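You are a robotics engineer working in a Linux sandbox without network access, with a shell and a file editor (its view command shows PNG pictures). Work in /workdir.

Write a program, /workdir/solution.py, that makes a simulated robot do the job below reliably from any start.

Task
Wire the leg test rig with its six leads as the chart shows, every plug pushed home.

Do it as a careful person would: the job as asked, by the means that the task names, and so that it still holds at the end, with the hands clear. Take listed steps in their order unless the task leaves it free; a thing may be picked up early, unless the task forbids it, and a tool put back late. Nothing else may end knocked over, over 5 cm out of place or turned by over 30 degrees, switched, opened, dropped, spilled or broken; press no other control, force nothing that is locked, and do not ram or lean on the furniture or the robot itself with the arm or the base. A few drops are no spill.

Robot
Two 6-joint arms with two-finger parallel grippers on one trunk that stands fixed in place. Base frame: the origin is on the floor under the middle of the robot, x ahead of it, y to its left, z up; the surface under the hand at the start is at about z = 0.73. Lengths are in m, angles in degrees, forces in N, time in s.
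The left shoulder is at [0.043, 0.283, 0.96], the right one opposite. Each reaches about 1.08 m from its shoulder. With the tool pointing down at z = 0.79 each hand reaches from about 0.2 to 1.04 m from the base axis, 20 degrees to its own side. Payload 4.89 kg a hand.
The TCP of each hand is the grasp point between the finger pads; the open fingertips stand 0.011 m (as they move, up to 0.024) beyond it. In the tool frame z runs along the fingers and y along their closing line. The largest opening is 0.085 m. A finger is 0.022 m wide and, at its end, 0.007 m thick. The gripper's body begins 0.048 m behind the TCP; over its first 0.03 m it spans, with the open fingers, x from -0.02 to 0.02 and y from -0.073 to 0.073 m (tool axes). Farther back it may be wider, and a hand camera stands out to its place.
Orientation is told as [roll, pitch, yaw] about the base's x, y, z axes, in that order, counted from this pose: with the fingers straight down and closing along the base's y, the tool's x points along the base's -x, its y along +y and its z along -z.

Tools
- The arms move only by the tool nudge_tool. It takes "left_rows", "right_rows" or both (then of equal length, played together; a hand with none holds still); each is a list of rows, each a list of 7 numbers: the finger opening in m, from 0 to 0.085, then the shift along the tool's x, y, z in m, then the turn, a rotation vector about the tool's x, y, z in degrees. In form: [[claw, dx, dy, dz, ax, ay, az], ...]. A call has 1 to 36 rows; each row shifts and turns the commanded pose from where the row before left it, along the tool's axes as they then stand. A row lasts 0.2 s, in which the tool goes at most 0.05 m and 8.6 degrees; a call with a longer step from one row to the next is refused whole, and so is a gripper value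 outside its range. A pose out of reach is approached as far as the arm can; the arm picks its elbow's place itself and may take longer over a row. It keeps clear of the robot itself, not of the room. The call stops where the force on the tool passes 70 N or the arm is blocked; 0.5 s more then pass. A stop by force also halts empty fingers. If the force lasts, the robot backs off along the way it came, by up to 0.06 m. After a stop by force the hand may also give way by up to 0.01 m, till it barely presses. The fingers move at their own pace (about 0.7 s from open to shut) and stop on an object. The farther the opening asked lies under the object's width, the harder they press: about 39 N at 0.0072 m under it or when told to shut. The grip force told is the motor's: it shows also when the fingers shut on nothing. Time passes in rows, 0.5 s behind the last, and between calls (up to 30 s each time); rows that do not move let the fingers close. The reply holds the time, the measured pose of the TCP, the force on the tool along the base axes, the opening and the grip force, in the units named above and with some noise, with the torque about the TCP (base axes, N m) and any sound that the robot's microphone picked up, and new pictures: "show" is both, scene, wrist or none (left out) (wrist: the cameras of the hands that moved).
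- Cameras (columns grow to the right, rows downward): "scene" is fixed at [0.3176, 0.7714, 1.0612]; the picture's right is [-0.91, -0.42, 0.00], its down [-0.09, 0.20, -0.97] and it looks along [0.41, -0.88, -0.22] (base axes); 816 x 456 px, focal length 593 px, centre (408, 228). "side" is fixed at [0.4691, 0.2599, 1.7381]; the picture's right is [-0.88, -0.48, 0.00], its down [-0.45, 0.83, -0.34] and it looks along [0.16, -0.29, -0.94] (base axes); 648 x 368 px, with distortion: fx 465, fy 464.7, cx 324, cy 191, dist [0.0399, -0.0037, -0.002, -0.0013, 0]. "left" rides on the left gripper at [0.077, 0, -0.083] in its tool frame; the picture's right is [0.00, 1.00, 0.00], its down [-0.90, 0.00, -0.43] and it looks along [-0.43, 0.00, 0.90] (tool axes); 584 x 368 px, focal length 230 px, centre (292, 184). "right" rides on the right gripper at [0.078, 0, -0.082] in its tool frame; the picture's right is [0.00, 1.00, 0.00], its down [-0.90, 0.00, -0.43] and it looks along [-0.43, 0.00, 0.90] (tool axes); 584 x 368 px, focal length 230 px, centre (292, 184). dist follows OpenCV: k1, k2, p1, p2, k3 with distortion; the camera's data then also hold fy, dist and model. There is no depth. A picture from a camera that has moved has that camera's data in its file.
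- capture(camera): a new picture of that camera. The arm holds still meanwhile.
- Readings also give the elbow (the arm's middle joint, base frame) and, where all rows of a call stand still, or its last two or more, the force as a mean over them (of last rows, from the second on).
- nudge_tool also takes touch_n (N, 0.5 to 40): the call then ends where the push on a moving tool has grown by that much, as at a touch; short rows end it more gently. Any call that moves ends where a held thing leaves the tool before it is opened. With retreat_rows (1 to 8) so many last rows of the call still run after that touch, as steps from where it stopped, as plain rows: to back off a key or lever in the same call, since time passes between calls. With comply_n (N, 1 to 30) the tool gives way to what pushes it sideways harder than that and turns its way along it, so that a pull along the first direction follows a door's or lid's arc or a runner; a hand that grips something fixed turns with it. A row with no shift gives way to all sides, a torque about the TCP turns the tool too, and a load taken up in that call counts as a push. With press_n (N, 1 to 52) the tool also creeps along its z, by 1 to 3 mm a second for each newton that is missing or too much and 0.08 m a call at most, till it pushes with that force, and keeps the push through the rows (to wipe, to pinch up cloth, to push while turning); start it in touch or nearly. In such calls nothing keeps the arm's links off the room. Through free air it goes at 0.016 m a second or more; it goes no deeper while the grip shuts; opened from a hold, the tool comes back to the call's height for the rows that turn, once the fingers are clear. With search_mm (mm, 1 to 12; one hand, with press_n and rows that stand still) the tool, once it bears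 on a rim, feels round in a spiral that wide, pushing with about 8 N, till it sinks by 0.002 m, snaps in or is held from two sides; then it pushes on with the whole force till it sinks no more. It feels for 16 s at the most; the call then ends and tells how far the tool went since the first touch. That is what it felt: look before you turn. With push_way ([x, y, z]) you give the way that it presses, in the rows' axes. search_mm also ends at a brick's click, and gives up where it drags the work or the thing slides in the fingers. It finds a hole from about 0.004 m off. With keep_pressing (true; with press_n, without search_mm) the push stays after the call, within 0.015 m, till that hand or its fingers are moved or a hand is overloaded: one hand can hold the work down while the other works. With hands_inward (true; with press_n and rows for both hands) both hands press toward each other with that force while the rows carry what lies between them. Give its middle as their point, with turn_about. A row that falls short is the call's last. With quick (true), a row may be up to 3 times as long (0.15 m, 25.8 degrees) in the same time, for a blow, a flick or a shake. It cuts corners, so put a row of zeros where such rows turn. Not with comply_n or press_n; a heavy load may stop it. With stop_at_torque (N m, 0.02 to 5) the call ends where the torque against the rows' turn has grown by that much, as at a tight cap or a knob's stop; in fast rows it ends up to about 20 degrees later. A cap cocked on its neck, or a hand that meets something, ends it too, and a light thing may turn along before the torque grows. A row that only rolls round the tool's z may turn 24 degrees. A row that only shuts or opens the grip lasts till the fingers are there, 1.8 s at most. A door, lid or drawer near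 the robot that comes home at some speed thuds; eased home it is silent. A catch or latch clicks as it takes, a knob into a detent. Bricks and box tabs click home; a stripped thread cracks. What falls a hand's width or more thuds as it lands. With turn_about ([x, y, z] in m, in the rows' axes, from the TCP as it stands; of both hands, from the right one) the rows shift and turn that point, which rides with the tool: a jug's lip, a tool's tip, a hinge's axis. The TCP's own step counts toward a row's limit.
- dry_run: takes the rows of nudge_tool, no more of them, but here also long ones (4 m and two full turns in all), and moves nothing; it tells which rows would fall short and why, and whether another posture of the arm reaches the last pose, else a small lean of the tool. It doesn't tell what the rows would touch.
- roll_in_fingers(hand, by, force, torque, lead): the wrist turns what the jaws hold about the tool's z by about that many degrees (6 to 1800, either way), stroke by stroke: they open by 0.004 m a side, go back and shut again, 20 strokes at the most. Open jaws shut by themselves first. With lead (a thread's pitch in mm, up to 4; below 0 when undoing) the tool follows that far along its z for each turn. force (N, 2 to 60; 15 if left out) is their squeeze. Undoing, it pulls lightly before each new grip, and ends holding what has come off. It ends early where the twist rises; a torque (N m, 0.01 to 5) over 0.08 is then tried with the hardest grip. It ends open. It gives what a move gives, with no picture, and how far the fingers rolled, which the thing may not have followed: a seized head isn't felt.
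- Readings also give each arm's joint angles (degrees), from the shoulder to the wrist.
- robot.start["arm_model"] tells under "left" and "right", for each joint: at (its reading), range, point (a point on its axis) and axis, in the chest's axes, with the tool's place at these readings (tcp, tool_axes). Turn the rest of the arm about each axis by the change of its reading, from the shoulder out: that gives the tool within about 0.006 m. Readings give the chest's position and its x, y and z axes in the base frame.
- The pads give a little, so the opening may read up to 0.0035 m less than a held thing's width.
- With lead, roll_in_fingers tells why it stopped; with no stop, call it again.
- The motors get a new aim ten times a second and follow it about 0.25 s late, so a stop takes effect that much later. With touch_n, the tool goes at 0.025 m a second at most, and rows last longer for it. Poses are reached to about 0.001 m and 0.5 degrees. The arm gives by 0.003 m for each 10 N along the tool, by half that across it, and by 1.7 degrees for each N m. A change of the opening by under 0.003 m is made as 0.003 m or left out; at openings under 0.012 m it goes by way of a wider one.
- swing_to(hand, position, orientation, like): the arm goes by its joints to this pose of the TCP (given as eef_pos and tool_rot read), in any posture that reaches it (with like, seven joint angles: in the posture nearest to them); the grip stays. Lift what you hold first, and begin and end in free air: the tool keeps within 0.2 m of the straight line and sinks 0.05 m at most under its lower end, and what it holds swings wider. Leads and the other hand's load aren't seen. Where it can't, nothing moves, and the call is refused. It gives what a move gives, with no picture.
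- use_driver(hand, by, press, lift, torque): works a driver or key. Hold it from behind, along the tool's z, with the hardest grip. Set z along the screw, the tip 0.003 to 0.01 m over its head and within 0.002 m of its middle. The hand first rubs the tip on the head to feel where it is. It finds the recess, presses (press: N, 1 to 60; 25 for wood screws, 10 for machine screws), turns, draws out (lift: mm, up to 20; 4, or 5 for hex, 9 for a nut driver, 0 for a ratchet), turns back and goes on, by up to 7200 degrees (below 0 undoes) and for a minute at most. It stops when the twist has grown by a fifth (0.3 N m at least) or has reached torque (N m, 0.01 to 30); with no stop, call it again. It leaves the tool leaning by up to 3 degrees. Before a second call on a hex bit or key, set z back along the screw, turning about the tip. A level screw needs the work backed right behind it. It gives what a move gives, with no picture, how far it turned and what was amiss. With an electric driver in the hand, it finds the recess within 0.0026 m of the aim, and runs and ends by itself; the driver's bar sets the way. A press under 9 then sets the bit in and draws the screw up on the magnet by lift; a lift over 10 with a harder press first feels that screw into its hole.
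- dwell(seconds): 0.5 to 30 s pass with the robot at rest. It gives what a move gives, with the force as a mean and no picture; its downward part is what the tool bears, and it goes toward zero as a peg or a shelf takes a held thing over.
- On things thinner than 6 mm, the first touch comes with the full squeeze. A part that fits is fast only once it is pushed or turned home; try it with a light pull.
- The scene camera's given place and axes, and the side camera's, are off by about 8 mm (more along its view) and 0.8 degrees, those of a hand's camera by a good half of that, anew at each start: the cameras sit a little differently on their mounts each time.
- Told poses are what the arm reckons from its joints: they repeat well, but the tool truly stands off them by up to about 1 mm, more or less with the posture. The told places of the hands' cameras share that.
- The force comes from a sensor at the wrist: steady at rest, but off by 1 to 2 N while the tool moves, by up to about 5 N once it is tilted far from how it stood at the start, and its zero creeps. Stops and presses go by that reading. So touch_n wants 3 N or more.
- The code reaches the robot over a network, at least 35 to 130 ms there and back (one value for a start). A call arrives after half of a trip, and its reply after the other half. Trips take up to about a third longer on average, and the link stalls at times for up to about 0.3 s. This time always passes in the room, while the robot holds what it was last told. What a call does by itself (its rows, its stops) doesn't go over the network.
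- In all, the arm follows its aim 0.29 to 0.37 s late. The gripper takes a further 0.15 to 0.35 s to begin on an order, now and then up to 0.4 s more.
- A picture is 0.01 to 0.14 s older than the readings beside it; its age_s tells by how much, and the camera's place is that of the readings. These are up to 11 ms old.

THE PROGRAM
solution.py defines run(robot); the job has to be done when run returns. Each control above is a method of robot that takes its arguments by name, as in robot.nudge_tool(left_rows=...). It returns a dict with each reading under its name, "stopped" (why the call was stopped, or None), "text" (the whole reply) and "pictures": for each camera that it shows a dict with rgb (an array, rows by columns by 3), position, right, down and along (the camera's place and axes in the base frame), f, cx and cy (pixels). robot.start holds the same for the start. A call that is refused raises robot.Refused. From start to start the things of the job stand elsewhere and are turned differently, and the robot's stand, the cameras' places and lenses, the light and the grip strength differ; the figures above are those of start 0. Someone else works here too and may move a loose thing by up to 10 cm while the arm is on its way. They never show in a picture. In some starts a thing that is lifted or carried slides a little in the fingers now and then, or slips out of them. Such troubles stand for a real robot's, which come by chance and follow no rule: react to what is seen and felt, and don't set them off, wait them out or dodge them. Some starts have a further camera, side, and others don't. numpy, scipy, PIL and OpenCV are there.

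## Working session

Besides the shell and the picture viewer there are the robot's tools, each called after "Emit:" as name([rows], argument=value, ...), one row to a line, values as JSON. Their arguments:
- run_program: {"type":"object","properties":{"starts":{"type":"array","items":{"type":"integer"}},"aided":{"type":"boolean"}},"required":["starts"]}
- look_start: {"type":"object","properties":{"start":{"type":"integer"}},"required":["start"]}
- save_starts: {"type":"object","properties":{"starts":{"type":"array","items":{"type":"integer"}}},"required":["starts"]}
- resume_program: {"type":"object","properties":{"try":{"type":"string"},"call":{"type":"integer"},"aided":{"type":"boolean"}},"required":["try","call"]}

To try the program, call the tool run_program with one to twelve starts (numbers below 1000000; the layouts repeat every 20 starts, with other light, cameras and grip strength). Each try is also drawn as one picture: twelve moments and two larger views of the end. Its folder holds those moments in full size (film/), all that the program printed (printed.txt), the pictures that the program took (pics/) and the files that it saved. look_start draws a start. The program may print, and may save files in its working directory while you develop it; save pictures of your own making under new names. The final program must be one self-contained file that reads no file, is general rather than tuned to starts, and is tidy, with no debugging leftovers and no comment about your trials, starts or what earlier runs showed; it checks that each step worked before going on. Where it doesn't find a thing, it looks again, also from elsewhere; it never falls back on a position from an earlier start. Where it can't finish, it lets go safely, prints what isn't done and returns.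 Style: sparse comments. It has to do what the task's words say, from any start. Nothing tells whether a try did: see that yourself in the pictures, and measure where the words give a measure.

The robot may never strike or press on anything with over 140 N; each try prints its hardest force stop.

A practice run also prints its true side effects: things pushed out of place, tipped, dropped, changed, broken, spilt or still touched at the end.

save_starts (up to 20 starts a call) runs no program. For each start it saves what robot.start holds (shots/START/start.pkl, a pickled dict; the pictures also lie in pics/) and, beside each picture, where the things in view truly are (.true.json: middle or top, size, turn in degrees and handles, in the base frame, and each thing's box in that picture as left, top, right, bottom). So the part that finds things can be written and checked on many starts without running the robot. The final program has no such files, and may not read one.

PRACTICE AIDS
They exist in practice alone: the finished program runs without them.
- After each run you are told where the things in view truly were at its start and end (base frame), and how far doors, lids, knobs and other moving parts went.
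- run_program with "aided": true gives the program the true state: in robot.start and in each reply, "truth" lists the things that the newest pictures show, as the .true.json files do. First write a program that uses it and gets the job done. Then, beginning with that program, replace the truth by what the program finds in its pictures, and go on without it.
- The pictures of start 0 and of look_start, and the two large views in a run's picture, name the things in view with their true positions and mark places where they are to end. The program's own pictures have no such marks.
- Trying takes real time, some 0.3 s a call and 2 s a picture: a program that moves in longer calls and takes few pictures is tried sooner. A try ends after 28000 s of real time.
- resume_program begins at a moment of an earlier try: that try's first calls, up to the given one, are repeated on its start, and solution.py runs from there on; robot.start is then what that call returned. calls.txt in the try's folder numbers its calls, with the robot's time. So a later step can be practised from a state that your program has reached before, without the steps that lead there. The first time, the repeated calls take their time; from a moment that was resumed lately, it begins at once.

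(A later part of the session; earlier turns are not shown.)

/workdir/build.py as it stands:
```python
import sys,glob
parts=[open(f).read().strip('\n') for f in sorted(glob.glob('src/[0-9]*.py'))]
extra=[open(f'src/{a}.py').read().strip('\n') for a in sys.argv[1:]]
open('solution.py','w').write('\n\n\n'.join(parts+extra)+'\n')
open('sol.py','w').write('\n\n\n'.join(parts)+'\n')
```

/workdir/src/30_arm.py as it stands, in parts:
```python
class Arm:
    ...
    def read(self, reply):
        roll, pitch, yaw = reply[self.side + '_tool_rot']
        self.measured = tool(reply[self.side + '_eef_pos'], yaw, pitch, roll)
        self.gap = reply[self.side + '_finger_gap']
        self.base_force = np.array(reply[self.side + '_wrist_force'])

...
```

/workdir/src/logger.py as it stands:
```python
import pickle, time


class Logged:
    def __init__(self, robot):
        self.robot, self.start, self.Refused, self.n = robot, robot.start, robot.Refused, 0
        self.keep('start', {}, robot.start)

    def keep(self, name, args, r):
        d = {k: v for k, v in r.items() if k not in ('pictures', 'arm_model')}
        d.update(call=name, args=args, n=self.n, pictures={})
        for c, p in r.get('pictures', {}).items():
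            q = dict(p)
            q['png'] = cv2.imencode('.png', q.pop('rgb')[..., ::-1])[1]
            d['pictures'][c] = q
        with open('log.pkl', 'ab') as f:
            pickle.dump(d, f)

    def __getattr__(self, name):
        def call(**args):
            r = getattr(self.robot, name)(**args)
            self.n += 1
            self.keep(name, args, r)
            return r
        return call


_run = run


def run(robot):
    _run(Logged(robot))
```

Emit:
run_program(starts=[0,7,19], aided=true)

```text
start 0: the program ran to its end; ended at 30 s after 12 calls; force stops 0; side effects: none; picture: runs/006_start0/film.png
truly, at the start (base frame, m): power lead middle [0.664, 0.24, 0.733]; power plug middle [0.724, 0.331, 0.736], turned -62.0 degrees; power plug middle [0.773, 0.239, 0.736], turned -62.0 degrees; sensor lead middle [0.575, 0.101, 0.733]; sensor plug middle [0.682, 0.104, 0.736], turned -113.0 degrees; sensor plug middle [0.647, 0.021, 0.737], turned -113.0 degrees; sensor lead middle [0.685, 0.018, 0.733]; sensor plug middle [0.785, 0.066, 0.736], turned -93.0 degrees; sensor plug middle [0.781, -0.023, 0.736], turned -93.0 degrees; bus lead middle [0.585, -0.13, 0.733]; bus plug middle [0.652, -0.078, 0.736], turned -71.0 degrees; bus plug middle [0.67, -0.131, 0.736], turned -71.0 degrees; bus lead middle [0.687, -0.157, 0.733]; bus plug middle [0.775, -0.143, 0.736], turned -122.0 degrees; bus plug middle [0.746, -0.191, 0.736], turned -122.0 degrees; bus lead middle [0.641, -0.338, 0.733]
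truly, at the end (base frame, m): power lead middle [0.664, 0.24, 0.733]; power plug middle [0.724, 0.331, 0.736], turned -62.0 degrees; power plug middle [0.773, 0.239, 0.736], turned -62.0 degrees; sensor lead middle [0.575, 0.101, 0.733]; sensor plug middle [0.682, 0.104, 0.736], turned -113.0 degrees; sensor plug middle [0.647, 0.021, 0.737], turned -113.0 degrees; sensor lead middle [0.685, 0.018, 0.733]; sensor plug middle [0.785, 0.066, 0.736], turned -93.0 degrees; sensor plug middle [0.781, -0.023, 0.736], turned -93.0 degrees; bus lead middle [0.585, -0.13, 0.733]; bus plug middle [0.652, -0.078, 0.736], turned -71.0 degrees; bus plug middle [0.67, -0.131, 0.736], turned -71.0 degrees; bus lead middle [0.687, -0.157, 0.733]; bus plug middle [0.775, -0.143, 0.736], turned -122.0 degrees; bus plug middle [0.746, -0.191, 0.736], turned -122.0 degrees; bus lead middle [0.641, -0.338, 0.733]
rig True [0.8095 0.292  0.73  ] 0.0
cal True left 42 0.15 0.57 [0.8085 0.299  0.7296] -0.01 [-1.3 -1.5 -2.9 -0.3 13.1  0.5]
cal True right 43 0.22 0.48 [0.8098 0.3008 0.7296] -0.1 [ 1.4  6.9 -8.8 -6.5  0.9 -1.1]
err [-0.  -0.7 -0.2] [0.1 0.  0. ]
err [-0.5 -0.1 -0.3] [ 0.  -0.1  0.1]
err [ 0.  -1.3  0.4] [ 0.1 -0.1  0. ]
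err [-0.5  0.3 -0.2] [ 0.  -0.1  0.1]
err [-0.6 -0.2  0.7] [-0.1 -0.1 -0. ]
err [-0.6 -0.4 -0.4] [0.1 0.1 0.1]
err [ 0.1 -1.  -0.2] [-0.3  0.2 -0.2]
err [-0.9 -0.1 -0.8] [ 0.1  0.1 -0. ]

start 7: the program ran to its end; ended at 29 s after 12 calls; force stops 0; side effects: none; picture: runs/006_start7/film.png
truly, at the start (base frame, m): power lead middle [0.454, 0.175, 0.733]; power plug middle [0.558, 0.206, 0.736], turned -102.0 degrees; power plug middle [0.538, 0.104, 0.736], turned -102.0 degrees; sensor lead middle [0.45, -0.027, 0.734]; sensor plug middle [0.531, 0.046, 0.736], turned -72.0 degrees; sensor plug middle [0.555, -0.042, 0.737], turned -71.0 degrees; sensor lead middle [0.544, -0.071, 0.733]; sensor plug middle [0.62, 0.004, 0.736], turned -70.0 degrees; sensor plug middle [0.65, -0.08, 0.736], turned -72.0 degrees; bus lead middle [0.554, -0.121, 0.736]; bus plug middle [0.637, -0.153, 0.737], turned -128.0 degrees; bus plug middle [0.593, -0.195, 0.736], turned -130.0 degrees; bus lead middle [0.599, -0.296, 0.733]; bus plug middle [0.67, -0.258, 0.736], turned -73.0 degrees; bus plug middle [0.686, -0.312, 0.736], turned -73.0 degrees; bus lead middle [0.501, -0.391, 0.733]
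truly, at the end (base frame, m): power lead middle [0.454, 0.175, 0.733]; power plug middle [0.558, 0.206, 0.736], turned -102.0 degrees; power plug middle [0.538, 0.104, 0.736], turned -102.0 degrees; sensor lead middle [0.45, -0.027, 0.734]; sensor plug middle [0.531, 0.046, 0.736], turned -72.0 degrees; sensor plug middle [0.555, -0.042, 0.737], turned -71.0 degrees; sensor lead middle [0.544, -0.071, 0.733]; sensor plug middle [0.62, 0.004, 0.736], turned -70.0 degrees; sensor plug middle [0.65, -0.08, 0.736], turned -72.0 degrees; bus lead middle [0.554, -0.121, 0.736]; bus plug middle [0.637, -0.153, 0.737], turned -128.0 degrees; bus plug middle [0.593, -0.195, 0.736], turned -130.0 degrees; bus lead middle [0.599, -0.296, 0.733]; bus plug middle [0.67, -0.258, 0.736], turned -73.0 degrees; bus plug middle [0.686, -0.312, 0.736], turned -73.0 degrees; bus lead middle [0.501, -0.391, 0.733]
rig True [0.707 0.247 0.73 ] 1.0
cal True left 41 0.27 0.79 [0.7099 0.2493 0.7297] -0.02 [ 1.4  1.2 -4.4  0.9 -0.9  3.6]
cal True right 42 0.13 0.45 [0.7091 0.2494 0.7301] -0.04 [  1.1  -3.8  -0.8   0.   -4.3 -10.4]
err [-0.1 -0.1 -0.1] [0.1 0.  0. ]
err [ 0.6 -0.6  0.2] [ 0.2 -0.2 -0.3]
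err [-0.2 -0.3 -0.2] [0.1 0.  0. ]
err [ 0.4 -1.   0.2] [ 0.   0.2 -0.2]
err [ 0.2  0.1 -0.1] [ 0.  -0.1  0. ]
err [ 0.1 -0.3  0.5] [-0.1  0.1 -0.2]
err [-0.6 -0.2 -0.2] [ 0.   0.  -0.1]
err [ 0.  -0.   0.4] [-0.2  0.1 -0.2]

start 19: the program ran to its end; ended at 30 s after 12 calls; force stops 0; side effects: none; picture: runs/006_start19/film.png
truly, at the start (base frame, m): power lead middle [0.726, 0.338, 0.733]; power plug middle [0.824, 0.385, 0.736], turned -92.0 degrees; power plug middle [0.82, 0.282, 0.736], turned -92.0 degrees; sensor lead middle [0.637, 0.102, 0.733]; sensor plug middle [0.739, 0.137, 0.736], turned -96.0 degrees; sensor plug middle [0.729, 0.047, 0.736], turned -96.0 degrees; sensor lead middle [0.737, 0.083, 0.735]; sensor plug middle [0.834, 0.138, 0.736], turned -92.0 degrees; sensor plug middle [0.831, 0.048, 0.736], turned -92.0 degrees; bus lead middle [0.651, -0.039, 0.733]; bus plug middle [0.736, -0.049, 0.736], turned -116.0 degrees; bus plug middle [0.711, -0.1, 0.737], turned -116.0 degrees; bus lead middle [0.707, -0.112, 0.733]; bus plug middle [0.79, -0.131, 0.736], turned -122.0 degrees; bus plug middle [0.76, -0.179, 0.736], turned -122.0 degrees; bus lead middle [0.648, -0.282, 0.733]
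truly, at the end (base frame, m): power lead middle [0.726, 0.338, 0.733]; power plug middle [0.824, 0.385, 0.736], turned -92.0 degrees; power plug middle [0.82, 0.282, 0.736], turned -92.0 degrees; sensor lead middle [0.637, 0.102, 0.733]; sensor plug middle [0.739, 0.137, 0.736], turned -96.0 degrees; sensor plug middle [0.729, 0.047, 0.736], turned -96.0 degrees; sensor lead middle [0.737, 0.083, 0.735]; sensor plug middle [0.834, 0.138, 0.736], turned -92.0 degrees; sensor plug middle [0.831, 0.048, 0.736], turned -92.0 degrees; bus lead middle [0.651, -0.039, 0.733]; bus plug middle [0.736, -0.049, 0.736], turned -116.0 degrees; bus plug middle [0.711, -0.1, 0.737], turned -116.0 degrees; bus lead middle [0.707, -0.112, 0.733]; bus plug middle [0.79, -0.131, 0.736], turned -122.0 degrees; bus plug middle [0.76, -0.179, 0.736], turned -122.0 degrees; bus lead middle [0.648, -0.282, 0.733]
rig True [0.843  0.3495 0.73  ] 0.0
cal True left 41 0.13 0.49 [0.8595 0.352  0.73  ] 0.1 [-0.8  4.5 -0.9 -6.8  0.9 -4.4]
cal True right 42 0.23 0.77 [0.8585 0.3504 0.7301] 0.16 [ 1.4 -4.  -3.  -6.8 -5.6 -6.6]
err [-0.1 -0.3  0.2] [-0.2 -0.2 -0.2]
err [-0.4 -0.4  0. ] [ 0.   0.1 -0.1]
err [-0.1 -0.8  0.3] [-0.2 -0.3 -0.2]
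err [-0.6 -0.9 -0.2] [ 0.   0.1 -0.1]
err [-0.8 -0.4  0.5] [-0.1 -0.2  0.1]
err [-0.4 -0.5  0.6] [ 0.1  0.1 -0. ]
err [-0.2 -0.4  0.1] [-0.3 -0.1  0. ]
err [-0.4 -0.8  0.2] [-0.1  0.2 -0. ]
```

```bash
cd /workdir
python3 - <<'E'
s=open('src/logger.py').read()
s=s.replace("_run = run\n","""def print(*a):
    with open('out.txt', 'a') as f:
        f.write(' '.join(map(str, a)) + '\\n')


_run = run
""")
open('src/logger.py','w').write(s)
E
python3 build.py collect logger
```

```text
(no output)
```

Emit:
run_program(starts=[1,2,3,4,5,6,8,9,10,11,12,13], aided=true)

```text
start 1: the program ran to its end; ended at 30 s after 12 calls; force stops 0; side effects: none; picture: runs/007_start1/film.png
truly, at the start (base frame, m): power lead middle [0.565, 0.293, 0.733]; power plug middle [0.664, 0.337, 0.736], turned -95.0 degrees; power plug middle [0.656, 0.233, 0.736], turned -95.0 degrees; sensor lead middle [0.477, 0.087, 0.733]; sensor plug middle [0.536, 0.177, 0.736], turned -58.0 degrees; sensor plug middle [0.583, 0.101, 0.736], turned -58.0 degrees; sensor lead middle [0.575, 0.062, 0.734]; sensor plug middle [0.666, 0.11, 0.736], turned -84.0 degrees; sensor plug middle [0.676, 0.021, 0.736], turned -84.0 degrees; bus lead middle [0.589, -0.04, 0.733]; bus plug middle [0.674, -0.033, 0.736], turned -104.0 degrees; bus plug middle [0.66, -0.088, 0.736], turned -104.0 degrees; bus lead middle [0.59, -0.187, 0.733]; bus plug middle [0.675, -0.193, 0.736], turned -113.0 degrees; bus plug middle [0.653, -0.245, 0.736], turned -113.0 degrees; bus lead middle [0.508, -0.367, 0.733]
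truly, at the end (base frame, m): power lead middle [0.565, 0.293, 0.733]; power plug middle [0.664, 0.337, 0.736], turned -95.0 degrees; power plug middle [0.656, 0.233, 0.736], turned -95.0 degrees; sensor lead middle [0.477, 0.087, 0.733]; sensor plug middle [0.536, 0.177, 0.736], turned -58.0 degrees; sensor plug middle [0.583, 0.101, 0.736], turned -58.0 degrees; sensor lead middle [0.575, 0.062, 0.734]; sensor plug middle [0.666, 0.11, 0.736], turned -84.0 degrees; sensor plug middle [0.676, 0.021, 0.736], turned -84.0 degrees; bus lead middle [0.589, -0.04, 0.733]; bus plug middle [0.674, -0.033, 0.736], turned -104.0 degrees; bus plug middle [0.66, -0.088, 0.736], turned -104.0 degrees; bus lead middle [0.59, -0.187, 0.733]; bus plug middle [0.675, -0.193, 0.736], turned -113.0 degrees; bus plug middle [0.653, -0.245, 0.736], turned -113.0 degrees; bus lead middle [0.508, -0.367, 0.733]

start 2: the program ran to its end; ended at 30 s after 12 calls; force stops 0; side effects: none; picture: runs/007_start2/film.png
truly, at the start (base frame, m): power lead middle [0.524, 0.295, 0.733]; power plug middle [0.631, 0.31, 0.736], turned -111.0 degrees; power plug middle [0.596, 0.212, 0.737], turned -111.0 degrees; sensor lead middle [0.613, 0.187, 0.733]; sensor plug middle [0.688, 0.264, 0.736], turned -71.0 degrees; sensor plug middle [0.72, 0.18, 0.736], turned -68.0 degrees; sensor lead middle [0.563, 0.102, 0.734]; sensor plug middle [0.671, 0.129, 0.737], turned -98.0 degrees; sensor plug middle [0.647, 0.04, 0.736], turned -101.0 degrees; bus lead middle [0.627, -0.013, 0.733]; bus plug middle [0.712, -0.019, 0.736], turned -113.0 degrees; bus plug middle [0.69, -0.071, 0.736], turned -113.0 degrees; bus lead middle [0.597, -0.12, 0.733]; bus plug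 middle [0.68, -0.138, 0.736], turned -121.0 degrees; bus plug middle [0.651, -0.186, 0.736], turned -121.0 degrees; bus lead middle [0.525, -0.29, 0.733]
truly, at the end (base frame, m): power lead middle [0.524, 0.295, 0.733]; power plug middle [0.631, 0.31, 0.736], turned -111.0 degrees; power plug middle [0.596, 0.212, 0.737], turned -111.0 degrees; sensor lead middle [0.613, 0.187, 0.733]; sensor plug middle [0.688, 0.264, 0.736], turned -71.0 degrees; sensor plug middle [0.72, 0.18, 0.736], turned -68.0 degrees; sensor lead middle [0.563, 0.102, 0.734]; sensor plug middle [0.671, 0.129, 0.737], turned -98.0 degrees; sensor plug middle [0.647, 0.04, 0.736], turned -101.0 degrees; bus lead middle [0.627, -0.013, 0.733]; bus plug middle [0.712, -0.019, 0.736], turned -113.0 degrees; bus plug middle [0.69, -0.071, 0.736], turned -113.0 degrees; bus lead middle [0.597, -0.12, 0.733]; bus plug middle [0.68, -0.138, 0.736], turned -121.0 degrees; bus plug middle [0.651, -0.186, 0.736], turned -121.0 degrees; bus lead middle [0.525, -0.29, 0.733]

start 3: the program ran to its end; ended at 30 s after 12 calls; force stops 0; side effects: none; picture: runs/007_start3/film.png
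truly, at the start (base frame, m): power lead middle [0.68, 0.38, 0.733]; power plug middle [0.788, 0.368, 0.736], turned -125.0 degrees; power plug middle [0.728, 0.282, 0.736], turned -125.0 degrees; sensor lead middle [0.676, 0.186, 0.733]; sensor plug middle [0.769, 0.239, 0.736], turned -85.0 degrees; sensor plug middle [0.777, 0.149, 0.736], turned -85.0 degrees; sensor lead middle [0.587, 0.018, 0.733]; sensor plug middle [0.675, 0.08, 0.736], turned -80.0 degrees; sensor plug middle [0.69, -0.009, 0.736], turned -80.0 degrees; bus lead middle [0.699, -0.133, 0.733]; bus plug middle [0.772, -0.09, 0.736], turned -79.0 degrees; bus plug middle [0.783, -0.145, 0.736], turned -79.0 degrees; bus lead middle [0.569, -0.196, 0.733]; bus plug middle [0.652, -0.178, 0.736], turned -97.0 degrees; bus plug middle [0.646, -0.234, 0.736], turned -97.0 degrees; bus lead middle [0.703, -0.32, 0.733]
truly, at the end (base frame, m): power lead middle [0.68, 0.38, 0.733]; power plug middle [0.788, 0.368, 0.736], turned -125.0 degrees; power plug middle [0.728, 0.282, 0.736], turned -125.0 degrees; sensor lead middle [0.676, 0.186, 0.733]; sensor plug middle [0.769, 0.239, 0.736], turned -85.0 degrees; sensor plug middle [0.777, 0.149, 0.736], turned -85.0 degrees; sensor lead middle [0.587, 0.018, 0.733]; sensor plug middle [0.675, 0.08, 0.736], turned -80.0 degrees; sensor plug middle [0.69, -0.009, 0.736], turned -80.0 degrees; bus lead middle [0.699, -0.133, 0.733]; bus plug middle [0.772, -0.09, 0.736], turned -79.0 degrees; bus plug middle [0.783, -0.145, 0.736], turned -79.0 degrees; bus lead middle [0.569, -0.196, 0.733]; bus plug middle [0.652, -0.178, 0.736], turned -97.0 degrees; bus plug middle [0.646, -0.234, 0.736], turned -97.0 degrees; bus lead middle [0.703, -0.32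, 0.733]

start 4: the program ran to its end; ended at 30 s after 12 calls; force stops 0; side effects: none; picture: runs/007_start4/film.png
truly, at the start (base frame, m): power lead middle [0.559, 0.209, 0.733]; power plug middle [0.645, 0.276, 0.736], turned -81.0 degrees; power plug middle [0.661, 0.173, 0.736], turned -81.0 degrees; sensor lead middle [0.585, 0.009, 0.734]; sensor plug middle [0.665, 0.078, 0.736], turned -74.0 degrees; sensor plug middle [0.691, -0.008, 0.736], turned -75.0 degrees; sensor lead middle [0.613, -0.015, 0.733]; sensor plug middle [0.706, 0.038, 0.736], turned -85.0 degrees; sensor plug middle [0.713, -0.052, 0.736], turned -85.0 degrees; bus lead middle [0.599, -0.204, 0.733]; bus plug middle [0.683, -0.192, 0.736], turned -101.0 degrees; bus plug middle [0.673, -0.247, 0.736], turned -101.0 degrees; bus lead middle [0.559, -0.335, 0.735]; bus plug middle [0.634, -0.297, 0.736], turned -83.0 degrees; bus plug middle [0.643, -0.352, 0.737], turned -84.0 degrees; bus lead middle [0.574, -0.385, 0.733]
truly, at the end (base frame, m): power lead middle [0.559, 0.209, 0.733]; power plug middle [0.645, 0.276, 0.736], turned -81.0 degrees; power plug middle [0.661, 0.173, 0.736], turned -81.0 degrees; sensor lead middle [0.585, 0.009, 0.734]; sensor plug middle [0.665, 0.078, 0.736], turned -74.0 degrees; sensor plug middle [0.691, -0.008, 0.736], turned -75.0 degrees; sensor lead middle [0.613, -0.015, 0.733]; sensor plug middle [0.706, 0.038, 0.736], turned -85.0 degrees; sensor plug middle [0.713, -0.052, 0.736], turned -85.0 degrees; bus lead middle [0.599, -0.204, 0.733]; bus plug middle [0.683, -0.192, 0.736], turned -101.0 degrees; bus plug middle [0.673, -0.247, 0.736], turned -101.0 degrees; bus lead middle [0.559, -0.335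, 0.735]; bus plug middle [0.634, -0.297, 0.736], turned -83.0 degrees; bus plug middle [0.643, -0.352, 0.737], turned -84.0 degrees; bus lead middle [0.574, -0.385, 0.733]

start 5: the program ran to its end; ended at 29 s after 12 calls; force stops 0; side effects: none; picture: runs/007_start5/film.png
truly, at the start (base frame, m): power lead middle [0.601, 0.327, 0.733]; power plug middle [0.703, 0.364, 0.736], turned -99.0 degrees; power plug middle [0.687, 0.261, 0.736], turned -99.0 degrees; sensor lead middle [0.555, 0.17, 0.733]; sensor plug middle [0.659, 0.196, 0.736], turned -102.0 degrees; sensor plug middle [0.642, 0.105, 0.737], turned -102.0 degrees; sensor lead middle [0.675, 0.109, 0.733]; sensor plug middle [0.754, 0.18, 0.736], turned -73.0 degrees; sensor plug middle [0.781, 0.094, 0.736], turned -73.0 degrees; bus lead middle [0.613, 0.041, 0.733]; bus plug middle [0.698, 0.036, 0.736], turned -111.0 degrees; bus plug middle [0.677, -0.016, 0.736], turned -113.0 degrees; bus lead middle [0.621, -0.119, 0.733]; bus plug middle [0.7, -0.088, 0.736], turned -88.0 degrees; bus plug middle [0.703, -0.144, 0.736], turned -88.0 degrees; bus lead middle [0.622, -0.227, 0.733]
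truly, at the end (base frame, m): power lead middle [0.601, 0.327, 0.733]; power plug middle [0.703, 0.364, 0.736], turned -99.0 degrees; power plug middle [0.687, 0.261, 0.736], turned -99.0 degrees; sensor lead middle [0.555, 0.17, 0.733]; sensor plug middle [0.659, 0.196, 0.736], turned -102.0 degrees; sensor plug middle [0.642, 0.105, 0.737], turned -102.0 degrees; sensor lead middle [0.675, 0.109, 0.733]; sensor plug middle [0.754, 0.18, 0.736], turned -73.0 degrees; sensor plug middle [0.781, 0.094, 0.736], turned -73.0 degrees; bus lead middle [0.613, 0.041, 0.733]; bus plug middle [0.698, 0.036, 0.736], turned -111.0 degrees; bus plug middle [0.677, -0.016, 0.736], turned -113.0 degrees; bus lead middle [0.621, -0.119, 0.733]; bus plug middle [0.7, -0.088, 0.736], turned -88.0 degrees; bus plug middle [0.703, -0.144, 0.736], turned -88.0 degrees; bus lead middle [0.622, -0.227, 0.733]

start 6: the program ran to its end; ended at 29 s after 12 calls; force stops 0; side effects: none; picture: runs/007_start6/film.png
truly, at the start (base frame, m): power lead middle [0.485, 0.31, 0.733]; power plug middle [0.593, 0.323, 0.736], turned -112.0 degrees; power plug middle [0.555, 0.226, 0.736], turned -112.0 degrees; sensor lead middle [0.433, 0.056, 0.733]; sensor plug middle [0.531, 0.098, 0.736], turned -92.0 degrees; sensor plug middle [0.529, 0.009, 0.737], turned -91.0 degrees; sensor lead middle [0.572, 0.021, 0.733]; sensor plug middle [0.651, 0.088, 0.736], turned -69.0 degrees; sensor plug middle [0.684, 0.004, 0.736], turned -69.0 degrees; bus lead middle [0.602, -0.089, 0.733]; bus plug middle [0.677, -0.05, 0.736], turned -82.0 degrees; bus plug middle [0.685, -0.106, 0.736], turned -82.0 degrees; bus lead middle [0.479, -0.249, 0.733]; bus plug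 middle [0.554, -0.21, 0.736], turned -82.0 degrees; bus plug middle [0.562, -0.265, 0.736], turned -82.0 degrees; bus lead middle [0.519, -0.383, 0.733]
truly, at the end (base frame, m): power lead middle [0.485, 0.31, 0.733]; power plug middle [0.593, 0.323, 0.736], turned -112.0 degrees; power plug middle [0.555, 0.226, 0.736], turned -112.0 degrees; sensor lead middle [0.433, 0.056, 0.733]; sensor plug middle [0.531, 0.098, 0.736], turned -92.0 degrees; sensor plug middle [0.529, 0.009, 0.737], turned -91.0 degrees; sensor lead middle [0.572, 0.021, 0.733]; sensor plug middle [0.651, 0.088, 0.736], turned -69.0 degrees; sensor plug middle [0.684, 0.004, 0.736], turned -69.0 degrees; bus lead middle [0.602, -0.089, 0.733]; bus plug middle [0.677, -0.05, 0.736], turned -82.0 degrees; bus plug middle [0.685, -0.106, 0.736], turned -82.0 degrees; bus lead middle [0.479, -0.249, 0.733]; bus plug middle [0.554, -0.21, 0.736], turned -82.0 degrees; bus plug middle [0.562, -0.265, 0.736], turned -82.0 degrees; bus lead middle [0.519, -0.383, 0.733]

start 8: the program ran to its end; ended at 29 s after 12 calls; force stops 0; side effects: none; picture: runs/007_start8/film.png
truly, at the start (base frame, m): power lead middle [0.552, 0.303, 0.733]; power plug middle [0.626, 0.383, 0.736], turned -71.0 degrees; power plug middle [0.66, 0.285, 0.736], turned -71.0 degrees; sensor lead middle [0.543, 0.068, 0.733]; sensor plug middle [0.639, 0.115, 0.736], turned -89.0 degrees; sensor plug middle [0.641, 0.025, 0.736], turned -89.0 degrees; sensor lead middle [0.486, 0.045, 0.734]; sensor plug middle [0.587, 0.079, 0.737], turned -96.0 degrees; sensor plug middle [0.577, -0.011, 0.736], turned -97.0 degrees; bus lead middle [0.571, -0.074, 0.733]; bus plug middle [0.655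, -0.086, 0.736], turned -117.0 degrees; bus plug middle [0.629, -0.136, 0.736], turned -117.0 degrees; bus lead middle [0.507, -0.186, 0.733]; bus plug middle [0.592, -0.193, 0.736], turned -113.0 degrees; bus plug middle [0.569, -0.244, 0.736], turned -113.0 degrees; bus lead middle [0.536, -0.303, 0.733]
truly, at the end (base frame, m): power lead middle [0.552, 0.303, 0.733]; power plug middle [0.626, 0.383, 0.736], turned -71.0 degrees; power plug middle [0.66, 0.285, 0.736], turned -71.0 degrees; sensor lead middle [0.543, 0.068, 0.733]; sensor plug middle [0.639, 0.115, 0.736], turned -89.0 degrees; sensor plug middle [0.641, 0.025, 0.736], turned -89.0 degrees; sensor lead middle [0.486, 0.045, 0.734]; sensor plug middle [0.587, 0.079, 0.737], turned -96.0 degrees; sensor plug middle [0.577, -0.011, 0.736], turned -97.0 degrees; bus lead middle [0.571, -0.074, 0.733]; bus plug middle [0.655, -0.086, 0.736], turned -117.0 degrees; bus plug middle [0.629, -0.136, 0.736], turned -117.0 degrees; bus lead middle [0.507, -0.186, 0.733]; bus plug middle [0.592, -0.193, 0.736], turned -113.0 degrees; bus plug middle [0.569, -0.244, 0.736], turned -113.0 degrees; bus lead middle [0.536, -0.303, 0.733]

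start 9: the program ran to its end; ended at 30 s after 12 calls; force stops 0; side effects: none; picture: runs/007_start9/film.png
truly, at the start (base frame, m): power lead middle [0.574, 0.295, 0.733]; power plug middle [0.673, 0.339, 0.736], turned -95.0 degrees; power plug middle [0.664, 0.235, 0.736], turned -95.0 degrees; sensor lead middle [0.493, 0.14, 0.734]; sensor plug middle [0.582, 0.203, 0.736], turned -78.0 degrees; sensor plug middle [0.596, 0.112, 0.737], turned -80.0 degrees; sensor lead middle [0.576, 0.093, 0.733]; sensor plug middle [0.67, 0.145, 0.736], turned -86.0 degrees; sensor plug middle [0.676, 0.055, 0.736], turned -86.0 degrees; bus lead middle [0.594, 0.002, 0.733]; bus plug middle [0.679, 0.014, 0.736], turned -101.0 degrees; bus plug middle [0.668, -0.041, 0.736], turned -100.0 degrees; bus lead middle [0.521, -0.103, 0.733]; bus plug middle [0.604, -0.084, 0.736], turned -96.0 degrees; bus plug middle [0.598, -0.14, 0.736], turned -96.0 degrees; bus lead middle [0.582, -0.183, 0.733]
truly, at the end (base frame, m): power lead middle [0.574, 0.295, 0.733]; power plug middle [0.673, 0.339, 0.736], turned -95.0 degrees; power plug middle [0.664, 0.235, 0.736], turned -95.0 degrees; sensor lead middle [0.493, 0.14, 0.734]; sensor plug middle [0.582, 0.203, 0.736], turned -78.0 degrees; sensor plug middle [0.596, 0.112, 0.737], turned -80.0 degrees; sensor lead middle [0.576, 0.093, 0.733]; sensor plug middle [0.67, 0.145, 0.736], turned -86.0 degrees; sensor plug middle [0.676, 0.055, 0.736], turned -86.0 degrees; bus lead middle [0.594, 0.002, 0.733]; bus plug middle [0.679, 0.014, 0.736], turned -101.0 degrees; bus plug middle [0.668, -0.041, 0.736], turned -100.0 degrees; bus lead middle [0.521, -0.103, 0.733]; bus plug middle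 [0.604, -0.084, 0.736], turned -96.0 degrees; bus plug middle [0.598, -0.14, 0.736], turned -96.0 degrees; bus lead middle [0.582, -0.183, 0.733]

start 10: the program ran to its end; ended at 29 s after 12 calls; force stops 0; side effects: none; picture: runs/007_start10/film.png
truly, at the start (base frame, m): power lead middle [0.663, 0.359, 0.733]; power plug middle [0.771, 0.352, 0.736], turned -122.0 degrees; power plug middle [0.717, 0.264, 0.736], turned -122.0 degrees; sensor lead middle [0.573, 0.153, 0.734]; sensor plug middle [0.676, 0.182, 0.736], turned -99.0 degrees; sensor plug middle [0.662, 0.093, 0.737], turned -99.0 degrees; sensor lead middle [0.65, 0.097, 0.733]; sensor plug middle [0.755, 0.117, 0.736], turned -105.0 degrees; sensor plug middle [0.732, 0.03, 0.736], turned -105.0 degrees; bus lead middle [0.69, -0.083, 0.733]; bus plug middle [0.775, -0.08, 0.736], turned -107.0 degrees; bus plug middle [0.759, -0.134, 0.736], turned -107.0 degrees; bus lead middle [0.57, -0.226, 0.733]; bus plug middle [0.637, -0.173, 0.736], turned -71.0 degrees; bus plug middle [0.655, -0.226, 0.736], turned -71.0 degrees; bus lead middle [0.621, -0.319, 0.733]
truly, at the end (base frame, m): power lead middle [0.663, 0.359, 0.733]; power plug middle [0.771, 0.352, 0.736], turned -122.0 degrees; power plug middle [0.717, 0.264, 0.736], turned -122.0 degrees; sensor lead middle [0.573, 0.153, 0.734]; sensor plug middle [0.676, 0.182, 0.736], turned -99.0 degrees; sensor plug middle [0.662, 0.093, 0.737], turned -99.0 degrees; sensor lead middle [0.65, 0.097, 0.733]; sensor plug middle [0.755, 0.117, 0.736], turned -105.0 degrees; sensor plug middle [0.732, 0.03, 0.736], turned -105.0 degrees; bus lead middle [0.69, -0.083, 0.733]; bus plug middle [0.775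, -0.08, 0.736], turned -107.0 degrees; bus plug middle [0.759, -0.134, 0.736], turned -107.0 degrees; bus lead middle [0.57, -0.226, 0.733]; bus plug middle [0.637, -0.173, 0.736], turned -71.0 degrees; bus plug middle [0.655, -0.226, 0.736], turned -71.0 degrees; bus lead middle [0.621, -0.319, 0.733]

start 11: the program ran to its end; ended at 29 s after 12 calls; force stops 0; side effects: none; picture: runs/007_start11/film.png
truly, at the start (base frame, m): power lead middle [0.515, 0.329, 0.733]; power plug middle [0.615, 0.373, 0.736], turned -95.0 degrees; power plug middle [0.607, 0.269, 0.736], turned -95.0 degrees; sensor lead middle [0.507, 0.131, 0.734]; sensor plug middle [0.6, 0.185, 0.736], turned -85.0 degrees; sensor plug middle [0.608, 0.095, 0.737], turned -85.0 degrees; sensor lead middle [0.58, 0.098, 0.733]; sensor plug middle [0.678, 0.139, 0.736], turned -92.0 degrees; sensor plug middle [0.675, 0.049, 0.736], turned -92.0 degrees; bus lead middle [0.493, -0.102, 0.733]; bus plug middle [0.573, -0.073, 0.736], turned -89.0 degrees; bus plug middle [0.574, -0.129, 0.736], turned -89.0 degrees; bus lead middle [0.6, -0.189, 0.733]; bus plug middle [0.677, -0.151, 0.736], turned -83.0 degrees; bus plug middle [0.684, -0.207, 0.736], turned -83.0 degrees; bus lead middle [0.508, -0.292, 0.733]
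truly, at the end (base frame, m): power lead middle [0.515, 0.329, 0.733]; power plug middle [0.615, 0.373, 0.736], turned -95.0 degrees; power plug middle [0.607, 0.269, 0.736], turned -95.0 degrees; sensor lead middle [0.507, 0.131, 0.734]; sensor plug middle [0.6, 0.185, 0.736], turned -85.0 degrees; sensor plug middle [0.608, 0.095, 0.737], turned -85.0 degrees; sensor lead middle [0.58, 0.098, 0.733]; sensor plug middle [0.678, 0.139, 0.736], turned -92.0 degrees; sensor plug middle [0.675, 0.049, 0.736], turned -92.0 degrees; bus lead middle [0.493, -0.102, 0.733]; bus plug middle [0.573, -0.073, 0.736], turned -89.0 degrees; bus plug middle [0.574, -0.129, 0.736], turned -89.0 degrees; bus lead middle [0.6, -0.189, 0.733]; bus plug middle [0.677, -0.151, 0.736], turned -83.0 degrees; bus plug middle [0.684, -0.207, 0.736], turned -83.0 degrees; bus lead middle [0.508, -0.292, 0.733]

start 12: the program ran to its end; ended at 30 s after 12 calls; force stops 0; side effects: none; picture: runs/007_start12/film.png
truly, at the start (base frame, m): power lead middle [0.467, 0.315, 0.733]; power plug middle [0.567, 0.357, 0.736], turned -95.0 degrees; power plug middle [0.557, 0.254, 0.736], turned -95.0 degrees; sensor lead middle [0.577, 0.178, 0.733]; sensor plug middle [0.68, 0.208, 0.736], turned -99.0 degrees; sensor plug middle [0.666, 0.119, 0.736], turned -99.0 degrees; sensor lead middle [0.495, -0.019, 0.733]; sensor plug middle [0.572, 0.055, 0.736], turned -71.0 degrees; sensor plug middle [0.601, -0.03, 0.737], turned -71.0 degrees; bus lead middle [0.598, -0.046, 0.733]; bus plug middle [0.673, -0.005, 0.736], turned -80.0 degrees; bus plug middle [0.682, -0.06, 0.736], turned -80.0 degrees; bus lead middle [0.559, -0.229, 0.733]; bus plug middle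 [0.628, -0.179, 0.736], turned -72.0 degrees; bus plug middle [0.645, -0.232, 0.736], turned -72.0 degrees; bus lead middle [0.53, -0.4, 0.733]
truly, at the end (base frame, m): power lead middle [0.467, 0.315, 0.733]; power plug middle [0.567, 0.357, 0.736], turned -95.0 degrees; power plug middle [0.557, 0.254, 0.736], turned -95.0 degrees; sensor lead middle [0.577, 0.178, 0.733]; sensor plug middle [0.68, 0.208, 0.736], turned -99.0 degrees; sensor plug middle [0.666, 0.119, 0.736], turned -99.0 degrees; sensor lead middle [0.495, -0.019, 0.733]; sensor plug middle [0.572, 0.055, 0.736], turned -71.0 degrees; sensor plug middle [0.601, -0.03, 0.737], turned -71.0 degrees; bus lead middle [0.598, -0.046, 0.733]; bus plug middle [0.673, -0.005, 0.736], turned -80.0 degrees; bus plug middle [0.682, -0.06, 0.736], turned -80.0 degrees; bus lead middle [0.559, -0.229, 0.733]; bus plug middle [0.628, -0.179, 0.736], turned -72.0 degrees; bus plug middle [0.645, -0.232, 0.736], turned -72.0 degrees; bus lead middle [0.53, -0.4, 0.733]

start 13: the program ran to its end; ended at 29 s after 12 calls; force stops 0; side effects: none; picture: runs/007_start13/film.png
truly, at the start (base frame, m): power lead middle [0.547, 0.357, 0.733]; power plug middle [0.655, 0.361, 0.736], turned -116.0 degrees; power plug middle [0.61, 0.268, 0.736], turned -116.0 degrees; sensor lead middle [0.561, 0.02, 0.733]; sensor plug middle [0.638, 0.094, 0.736], turned -71.0 degrees; sensor plug middle [0.667, 0.009, 0.736], turned -71.0 degrees; sensor lead middle [0.506, -0.016, 0.734]; sensor plug middle [0.595, 0.044, 0.737], turned -80.0 degrees; sensor plug middle [0.609, -0.045, 0.736], turned -81.0 degrees; bus lead middle [0.491, -0.151, 0.733]; bus plug middle [0.554, -0.094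, 0.736], turned -67.0 degrees; bus plug middle [0.577, -0.146, 0.736], turned -67.0 degrees; bus lead middle [0.574, -0.181, 0.733]; bus plug middle [0.659, -0.153, 0.736], turned -104.0 degrees; bus plug middle [0.646, -0.207, 0.736], turned -104.0 degrees; bus lead middle [0.567, -0.358, 0.733]
truly, at the end (base frame, m): power lead middle [0.547, 0.357, 0.733]; power plug middle [0.655, 0.361, 0.736], turned -116.0 degrees; power plug middle [0.61, 0.268, 0.736], turned -116.0 degrees; sensor lead middle [0.561, 0.02, 0.733]; sensor plug middle [0.638, 0.094, 0.736], turned -71.0 degrees; sensor plug middle [0.667, 0.009, 0.736], turned -71.0 degrees; sensor lead middle [0.506, -0.016, 0.734]; sensor plug middle [0.595, 0.044, 0.737], turned -80.0 degrees; sensor plug middle [0.609, -0.045, 0.736], turned -81.0 degrees; bus lead middle [0.491, -0.151, 0.733]; bus plug middle [0.554, -0.094, 0.736], turned -67.0 degrees; bus plug middle [0.577, -0.146, 0.736], turned -67.0 degrees; bus lead middle [0.574, -0.181, 0.733]; bus plug middle [0.659, -0.153, 0.736], turned -104.0 degrees; bus plug middle [0.646, -0.207, 0.736], turned -104.0 degrees; bus lead middle [0.567, -0.358, 0.733]
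```

Emit:
run_program(starts=[14,15,16,17,18], aided=true)

```text
start 14: the program ran to its end; ended at 29 s after 12 calls; force stops 0; side effects: none; picture: runs/008_start14/film.png
truly, at the start (base frame, m): power lead middle [0.548, 0.247, 0.733]; power plug middle [0.645, 0.296, 0.736], turned -91.0 degrees; power plug middle [0.643, 0.192, 0.736], turned -91.0 degrees; sensor lead middle [0.465, 0.058, 0.733]; sensor plug middle [0.571, 0.072, 0.736], turned -107.0 degrees; sensor plug middle [0.544, -0.014, 0.736], turned -107.0 degrees; sensor lead middle [0.553, 0.001, 0.735]; sensor plug middle [0.651, 0.038, 0.736], turned -92.0 degrees; sensor plug middle [0.648, -0.052, 0.736], turned -92.0 degrees; bus lead middle [0.464, -0.083, 0.733]; bus plug middle [0.547, -0.059, 0.736], turned -93.0 degrees; bus plug middle [0.543, -0.114, 0.737], turned -91.0 degrees; bus lead middle [0.602, -0.121, 0.733]; bus plug middle [0.687, -0.123, 0.736], turned -110.0 degrees; bus plug middle [0.668, -0.176, 0.736], turned -110.0 degrees; bus lead middle [0.529, -0.377, 0.733]
truly, at the end (base frame, m): power lead middle [0.548, 0.247, 0.733]; power plug middle [0.645, 0.296, 0.736], turned -91.0 degrees; power plug middle [0.643, 0.192, 0.736], turned -91.0 degrees; sensor lead middle [0.465, 0.058, 0.733]; sensor plug middle [0.571, 0.072, 0.736], turned -107.0 degrees; sensor plug middle [0.544, -0.014, 0.736], turned -107.0 degrees; sensor lead middle [0.553, 0.001, 0.735]; sensor plug middle [0.651, 0.038, 0.736], turned -92.0 degrees; sensor plug middle [0.648, -0.052, 0.736], turned -92.0 degrees; bus lead middle [0.464, -0.083, 0.733]; bus plug middle [0.547, -0.059, 0.736], turned -93.0 degrees; bus plug middle [0.543, -0.114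, 0.737], turned -91.0 degrees; bus lead middle [0.602, -0.121, 0.733]; bus plug middle [0.687, -0.123, 0.736], turned -110.0 degrees; bus plug middle [0.668, -0.176, 0.736], turned -110.0 degrees; bus lead middle [0.529, -0.377, 0.733]

start 15: the program ran to its end; ended at 29 s after 12 calls; force stops 0; side effects: none; picture: runs/008_start15/film.png
truly, at the start (base frame, m): power lead middle [0.574, 0.29, 0.733]; power plug middle [0.63, 0.383, 0.736], turned -59.0 degrees; power plug middle [0.683, 0.294, 0.736], turned -59.0 degrees; sensor lead middle [0.473, 0.142, 0.733]; sensor plug middle [0.565, 0.197, 0.736], turned -84.0 degrees; sensor plug middle [0.574, 0.108, 0.736], turned -84.0 degrees; sensor lead middle [0.56, 0.038, 0.733]; sensor plug middle [0.667, 0.038, 0.736], turned -115.0 degrees; sensor plug middle [0.63, -0.043, 0.736], turned -115.0 degrees; bus lead middle [0.482, -0.103, 0.733]; bus plug middle [0.563, -0.078, 0.736], turned -92.0 degrees; bus plug middle [0.562, -0.134, 0.736], turned -92.0 degrees; bus lead middle [0.569, -0.174, 0.733]; bus plug middle [0.653, -0.154, 0.736], turned -96.0 degrees; bus plug middle [0.647, -0.209, 0.736], turned -96.0 degrees; bus lead middle [0.604, -0.374, 0.733]
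truly, at the end (base frame, m): power lead middle [0.574, 0.29, 0.733]; power plug middle [0.63, 0.383, 0.736], turned -59.0 degrees; power plug middle [0.683, 0.294, 0.736], turned -59.0 degrees; sensor lead middle [0.473, 0.142, 0.733]; sensor plug middle [0.565, 0.197, 0.736], turned -84.0 degrees; sensor plug middle [0.574, 0.108, 0.736], turned -84.0 degrees; sensor lead middle [0.56, 0.038, 0.733]; sensor plug middle [0.667, 0.038, 0.736], turned -115.0 degrees; sensor plug middle [0.63, -0.043, 0.736], turned -115.0 degrees; bus lead middle [0.482, -0.103, 0.733]; bus plug middle [0.563, -0.078, 0.736], turned -92.0 degrees; bus plug middle [0.562, -0.134, 0.736], turned -92.0 degrees; bus lead middle [0.569, -0.174, 0.733]; bus plug middle [0.653, -0.154, 0.736], turned -96.0 degrees; bus plug middle [0.647, -0.209, 0.736], turned -96.0 degrees; bus lead middle [0.604, -0.374, 0.733]

start 16: the program ran to its end; ended at 30 s after 12 calls; force stops 0; side effects: none; picture: runs/008_start16/film.png
truly, at the start (base frame, m): power lead middle [0.44, 0.163, 0.733]; power plug middle [0.509, 0.247, 0.736], turned -68.0 degrees; power plug middle [0.548, 0.15, 0.736], turned -68.0 degrees; sensor lead middle [0.443, 0.022, 0.733]; sensor plug middle [0.52, 0.096, 0.736], turned -71.0 degrees; sensor plug middle [0.549, 0.011, 0.737], turned -71.0 degrees; sensor lead middle [0.555, 0.006, 0.733]; sensor plug middle [0.656, 0.044, 0.736], turned -94.0 degrees; sensor plug middle [0.649, -0.046, 0.736], turned -94.0 degrees; bus lead middle [0.56, -0.165, 0.733]; bus plug middle [0.616, -0.101, 0.736], turned -60.0 degrees; bus plug middle [0.644, -0.149, 0.736], turned -60.0 degrees; bus lead middle [0.54, -0.244, 0.733]; bus plug middle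 [0.62, -0.215, 0.736], turned -89.0 degrees; bus plug middle [0.621, -0.271, 0.736], turned -89.0 degrees; bus lead middle [0.512, -0.346, 0.733]
truly, at the end (base frame, m): power lead middle [0.44, 0.163, 0.733]; power plug middle [0.509, 0.247, 0.736], turned -68.0 degrees; power plug middle [0.548, 0.15, 0.736], turned -68.0 degrees; sensor lead middle [0.443, 0.022, 0.733]; sensor plug middle [0.52, 0.096, 0.736], turned -71.0 degrees; sensor plug middle [0.549, 0.011, 0.737], turned -71.0 degrees; sensor lead middle [0.555, 0.006, 0.733]; sensor plug middle [0.656, 0.044, 0.736], turned -94.0 degrees; sensor plug middle [0.649, -0.046, 0.736], turned -94.0 degrees; bus lead middle [0.56, -0.165, 0.733]; bus plug middle [0.616, -0.101, 0.736], turned -60.0 degrees; bus plug middle [0.644, -0.149, 0.736], turned -60.0 degrees; bus lead middle [0.54, -0.244, 0.733]; bus plug middle [0.62, -0.215, 0.736], turned -89.0 degrees; bus plug middle [0.621, -0.271, 0.736], turned -89.0 degrees; bus lead middle [0.512, -0.346, 0.733]

start 17: the program ran to its end; ended at 29 s after 12 calls; force stops 0; side effects: none; picture: runs/008_start17/film.png
truly, at the start (base frame, m): power lead middle [0.564, 0.345, 0.733]; power plug middle [0.659, 0.399, 0.736], turned -89.0 degrees; power plug middle [0.661, 0.295, 0.736], turned -89.0 degrees; sensor lead middle [0.455, 0.008, 0.733]; sensor plug middle [0.512, 0.099, 0.736], turned -57.0 degrees; sensor plug middle [0.561, 0.024, 0.736], turned -57.0 degrees; sensor lead middle [0.578, 0.09, 0.733]; sensor plug middle [0.682, 0.105, 0.736], turned -106.0 degrees; sensor plug middle [0.658, 0.019, 0.736], turned -106.0 degrees; bus lead middle [0.537, -0.102, 0.733]; bus plug middle [0.613, -0.062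, 0.736], turned -81.0 degrees; bus plug middle [0.621, -0.118, 0.736], turned -81.0 degrees; bus lead middle [0.566, -0.213, 0.733]; bus plug middle [0.651, -0.209, 0.736], turned -106.0 degrees; bus plug middle [0.635, -0.263, 0.736], turned -106.0 degrees; bus lead middle [0.587, -0.39, 0.733]
truly, at the end (base frame, m): power lead middle [0.564, 0.345, 0.733]; power plug middle [0.659, 0.399, 0.736], turned -89.0 degrees; power plug middle [0.661, 0.295, 0.736], turned -89.0 degrees; sensor lead middle [0.455, 0.008, 0.733]; sensor plug middle [0.512, 0.099, 0.736], turned -57.0 degrees; sensor plug middle [0.561, 0.024, 0.736], turned -57.0 degrees; sensor lead middle [0.578, 0.09, 0.733]; sensor plug middle [0.682, 0.105, 0.736], turned -106.0 degrees; sensor plug middle [0.658, 0.019, 0.736], turned -106.0 degrees; bus lead middle [0.537, -0.102, 0.733]; bus plug middle [0.613, -0.062, 0.736], turned -81.0 degrees; bus plug middle [0.621, -0.118, 0.736], turned -81.0 degrees; bus lead middle [0.566, -0.213, 0.733]; bus plug middle [0.651, -0.209, 0.736], turned -106.0 degrees; bus plug middle [0.635, -0.263, 0.736], turned -106.0 degrees; bus lead middle [0.587, -0.39, 0.733]

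start 18: the program ran to its end; ended at 30 s after 12 calls; force stops 0; side effects: none; picture: runs/008_start18/film.png
truly, at the start (base frame, m): power lead middle [0.579, 0.256, 0.733]; power plug middle [0.682, 0.289, 0.736], turned -101.0 degrees; power plug middle [0.663, 0.187, 0.736], turned -101.0 degrees; sensor lead middle [0.581, 0.049, 0.733]; sensor plug middle [0.66, 0.127, 0.736], turned -66.0 degrees; sensor plug middle [0.682, 0.045, 0.736], turned -66.0 degrees; sensor lead middle [0.594, -0.057, 0.733]; sensor plug middle [0.675, -0.009, 0.736], turned -90.0 degrees; sensor plug middle [0.707, -0.091, 0.736], turned -87.0 degrees; bus lead middle [0.546, -0.125, 0.733]; bus plug middle [0.631, -0.121, 0.736], turned -105.0 degrees; bus plug middle [0.615, -0.174, 0.736], turned -106.0 degrees; bus lead middle [0.608, -0.233, 0.733]; bus plug middle [0.693, -0.228, 0.736], turned -106.0 degrees; bus plug middle [0.678, -0.282, 0.736], turned -106.0 degrees; bus lead middle [0.597, -0.402, 0.733]
truly, at the end (base frame, m): power lead middle [0.579, 0.256, 0.733]; power plug middle [0.682, 0.289, 0.736], turned -101.0 degrees; power plug middle [0.663, 0.187, 0.736], turned -101.0 degrees; sensor lead middle [0.581, 0.049, 0.733]; sensor plug middle [0.66, 0.127, 0.736], turned -66.0 degrees; sensor plug middle [0.682, 0.045, 0.736], turned -66.0 degrees; sensor lead middle [0.594, -0.057, 0.733]; sensor plug middle [0.675, -0.009, 0.736], turned -90.0 degrees; sensor plug middle [0.707, -0.091, 0.736], turned -87.0 degrees; bus lead middle [0.546, -0.125, 0.733]; bus plug middle [0.631, -0.121, 0.736], turned -105.0 degrees; bus plug middle [0.615, -0.174, 0.736], turned -106.0 degrees; bus lead middle [0.608, -0.233,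 0.733]; bus plug middle [0.693, -0.228, 0.736], turned -106.0 degrees; bus plug middle [0.678, -0.282, 0.736], turned -106.0 degrees; bus lead middle [0.597, -0.402, 0.733]
```

```bash
cd /workdir; for d in runs/00[78]*; do echo $d $(grep -v err $d/out.txt | sed 's/cal True//; s/  */ /g' | cut -d'[' -f1,2 ); done
```

```text
runs/007_start1 rig True [0.7085 0.299 0.73 ] -1.0 left 41 0.13 0.42 [0.7088 0.3006 0.7297] -0.09 right 42 0.15 0.43 [0.7106 0.3 0.73 ] -0.02
runs/007_start10 rig True [0.8125 0.295 0.73 ] -3.0 left 40 0.13 0.32 [0.8102 0.2996 0.7295] 0.08 right 38 0.12 0.64 [0.8077 0.2997 0.7307] 0.05
runs/007_start11 rig True [0.707 0.296 0.73 ] 1.0 left 42 0.14 0.44 [0.7098 0.3012 0.7302] -0.01 right 43 0.17 0.51 [0.7112 0.2995 0.7307] 0.02
runs/007_start12 rig True [0.7015 0.3015 0.73 ] 0.0 left 41 0.18 0.37 [0.7097 0.3008 0.7294] 0.17 right 44 0.13 0.26 [0.708 0.2997 0.7296] 0.13
runs/007_start13 rig True [0.7155 0.3005 0.73 ] 1.0 left 42 0.29 0.46 [0.7089 0.3017 0.7291] -0.02 right 41 0.14 0.45 [0.7109 0.3007 0.7297] -0.02
runs/007_start2 rig True [0.763 0.3495 0.73 ] -1.0 left 41 0.21 0.54 [0.7594 0.3516 0.7297] 0.07 right 43 0.23 0.63 [0.7603 0.3496 0.7293] -0.06
runs/007_start3 rig True [0.801 0.299 0.73 ] 1.0 left 41 0.27 0.93 [0.8097 0.3003 0.7298] 0.14 right 43 0.23 0.97 [0.8093 0.2989 0.7297] 0.05
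runs/007_start4 rig True [0.7495 0.2025 0.73 ] 0.0 left 41 0.19 0.44 [0.7598 0.2007 0.7298] 0.1 right 43 0.31 0.52 [0.7583 0.1991 0.7292] 0.08
runs/007_start5 rig True [0.805 0.397 0.73 ] 0.0 left 41 0.12 0.39 [0.8089 0.4013 0.7302] 0.07 right 43 0.2 0.4 [0.8109 0.4002 0.7307] -0.08
runs/007_start6 rig True [0.7145 0.295 0.73 ] 0.0 left 41 0.14 0.38 [0.7106 0.3 0.7301] -0.03 right 43 0.15 0.37 [0.7094 0.2995 0.7301] -0.07
runs/007_start8 rig True [0.7 0.299 0.73 ] 1.0 left 42 0.21 0.8 [0.7083 0.2992 0.7303] 0.04 right 43 0.15 1.14 [0.7084 0.3019 0.7302] 0.09
runs/007_start9 rig True [0.752 0.394 0.73 ] 0.0 left 41 0.2 0.59 [0.7587 0.4006 0.7305] 0.05 right 42 0.18 0.82 [0.7608 0.399 0.7303] 0.0
runs/008_start14 rig True [0.714 0.2485 0.73 ] 1.0 left 43 0.15 0.49 [0.7101 0.2489 0.7299] -0.07 right 41 0.39 1.33 [0.7082 0.252 0.7299] 0.03
runs/008_start15 rig True [0.706 0.3005 0.73 ] 1.0 left 42 0.13 0.49 [0.7087 0.3008 0.7299] 0.05 right 40 0.19 0.46 [0.7111 0.3004 0.73 ] -0.05
runs/008_start16 rig True [0.699 0.302 0.73 ] -1.0 left 41 0.17 0.45 [0.7088 0.3001 0.7298] 0.06 right 42 0.16 0.51 [0.7091 0.3014 0.7302] -0.01
runs/008_start17 rig True [0.71 0.2975 0.73 ] 0.0 left 43 0.16 0.37 [0.7095 0.3019 0.7298] -0.03 right 43 0.14 0.45 [0.7107 0.2997 0.7297] 0.03
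runs/008_start18 rig True [0.7575 0.2515 0.73 ] 0.0 left 42 0.19 0.6 [0.7593 0.2493 0.7296] -0.0 right 43 0.13 0.34 [0.7589 0.2511 0.73 ] -0.01
```

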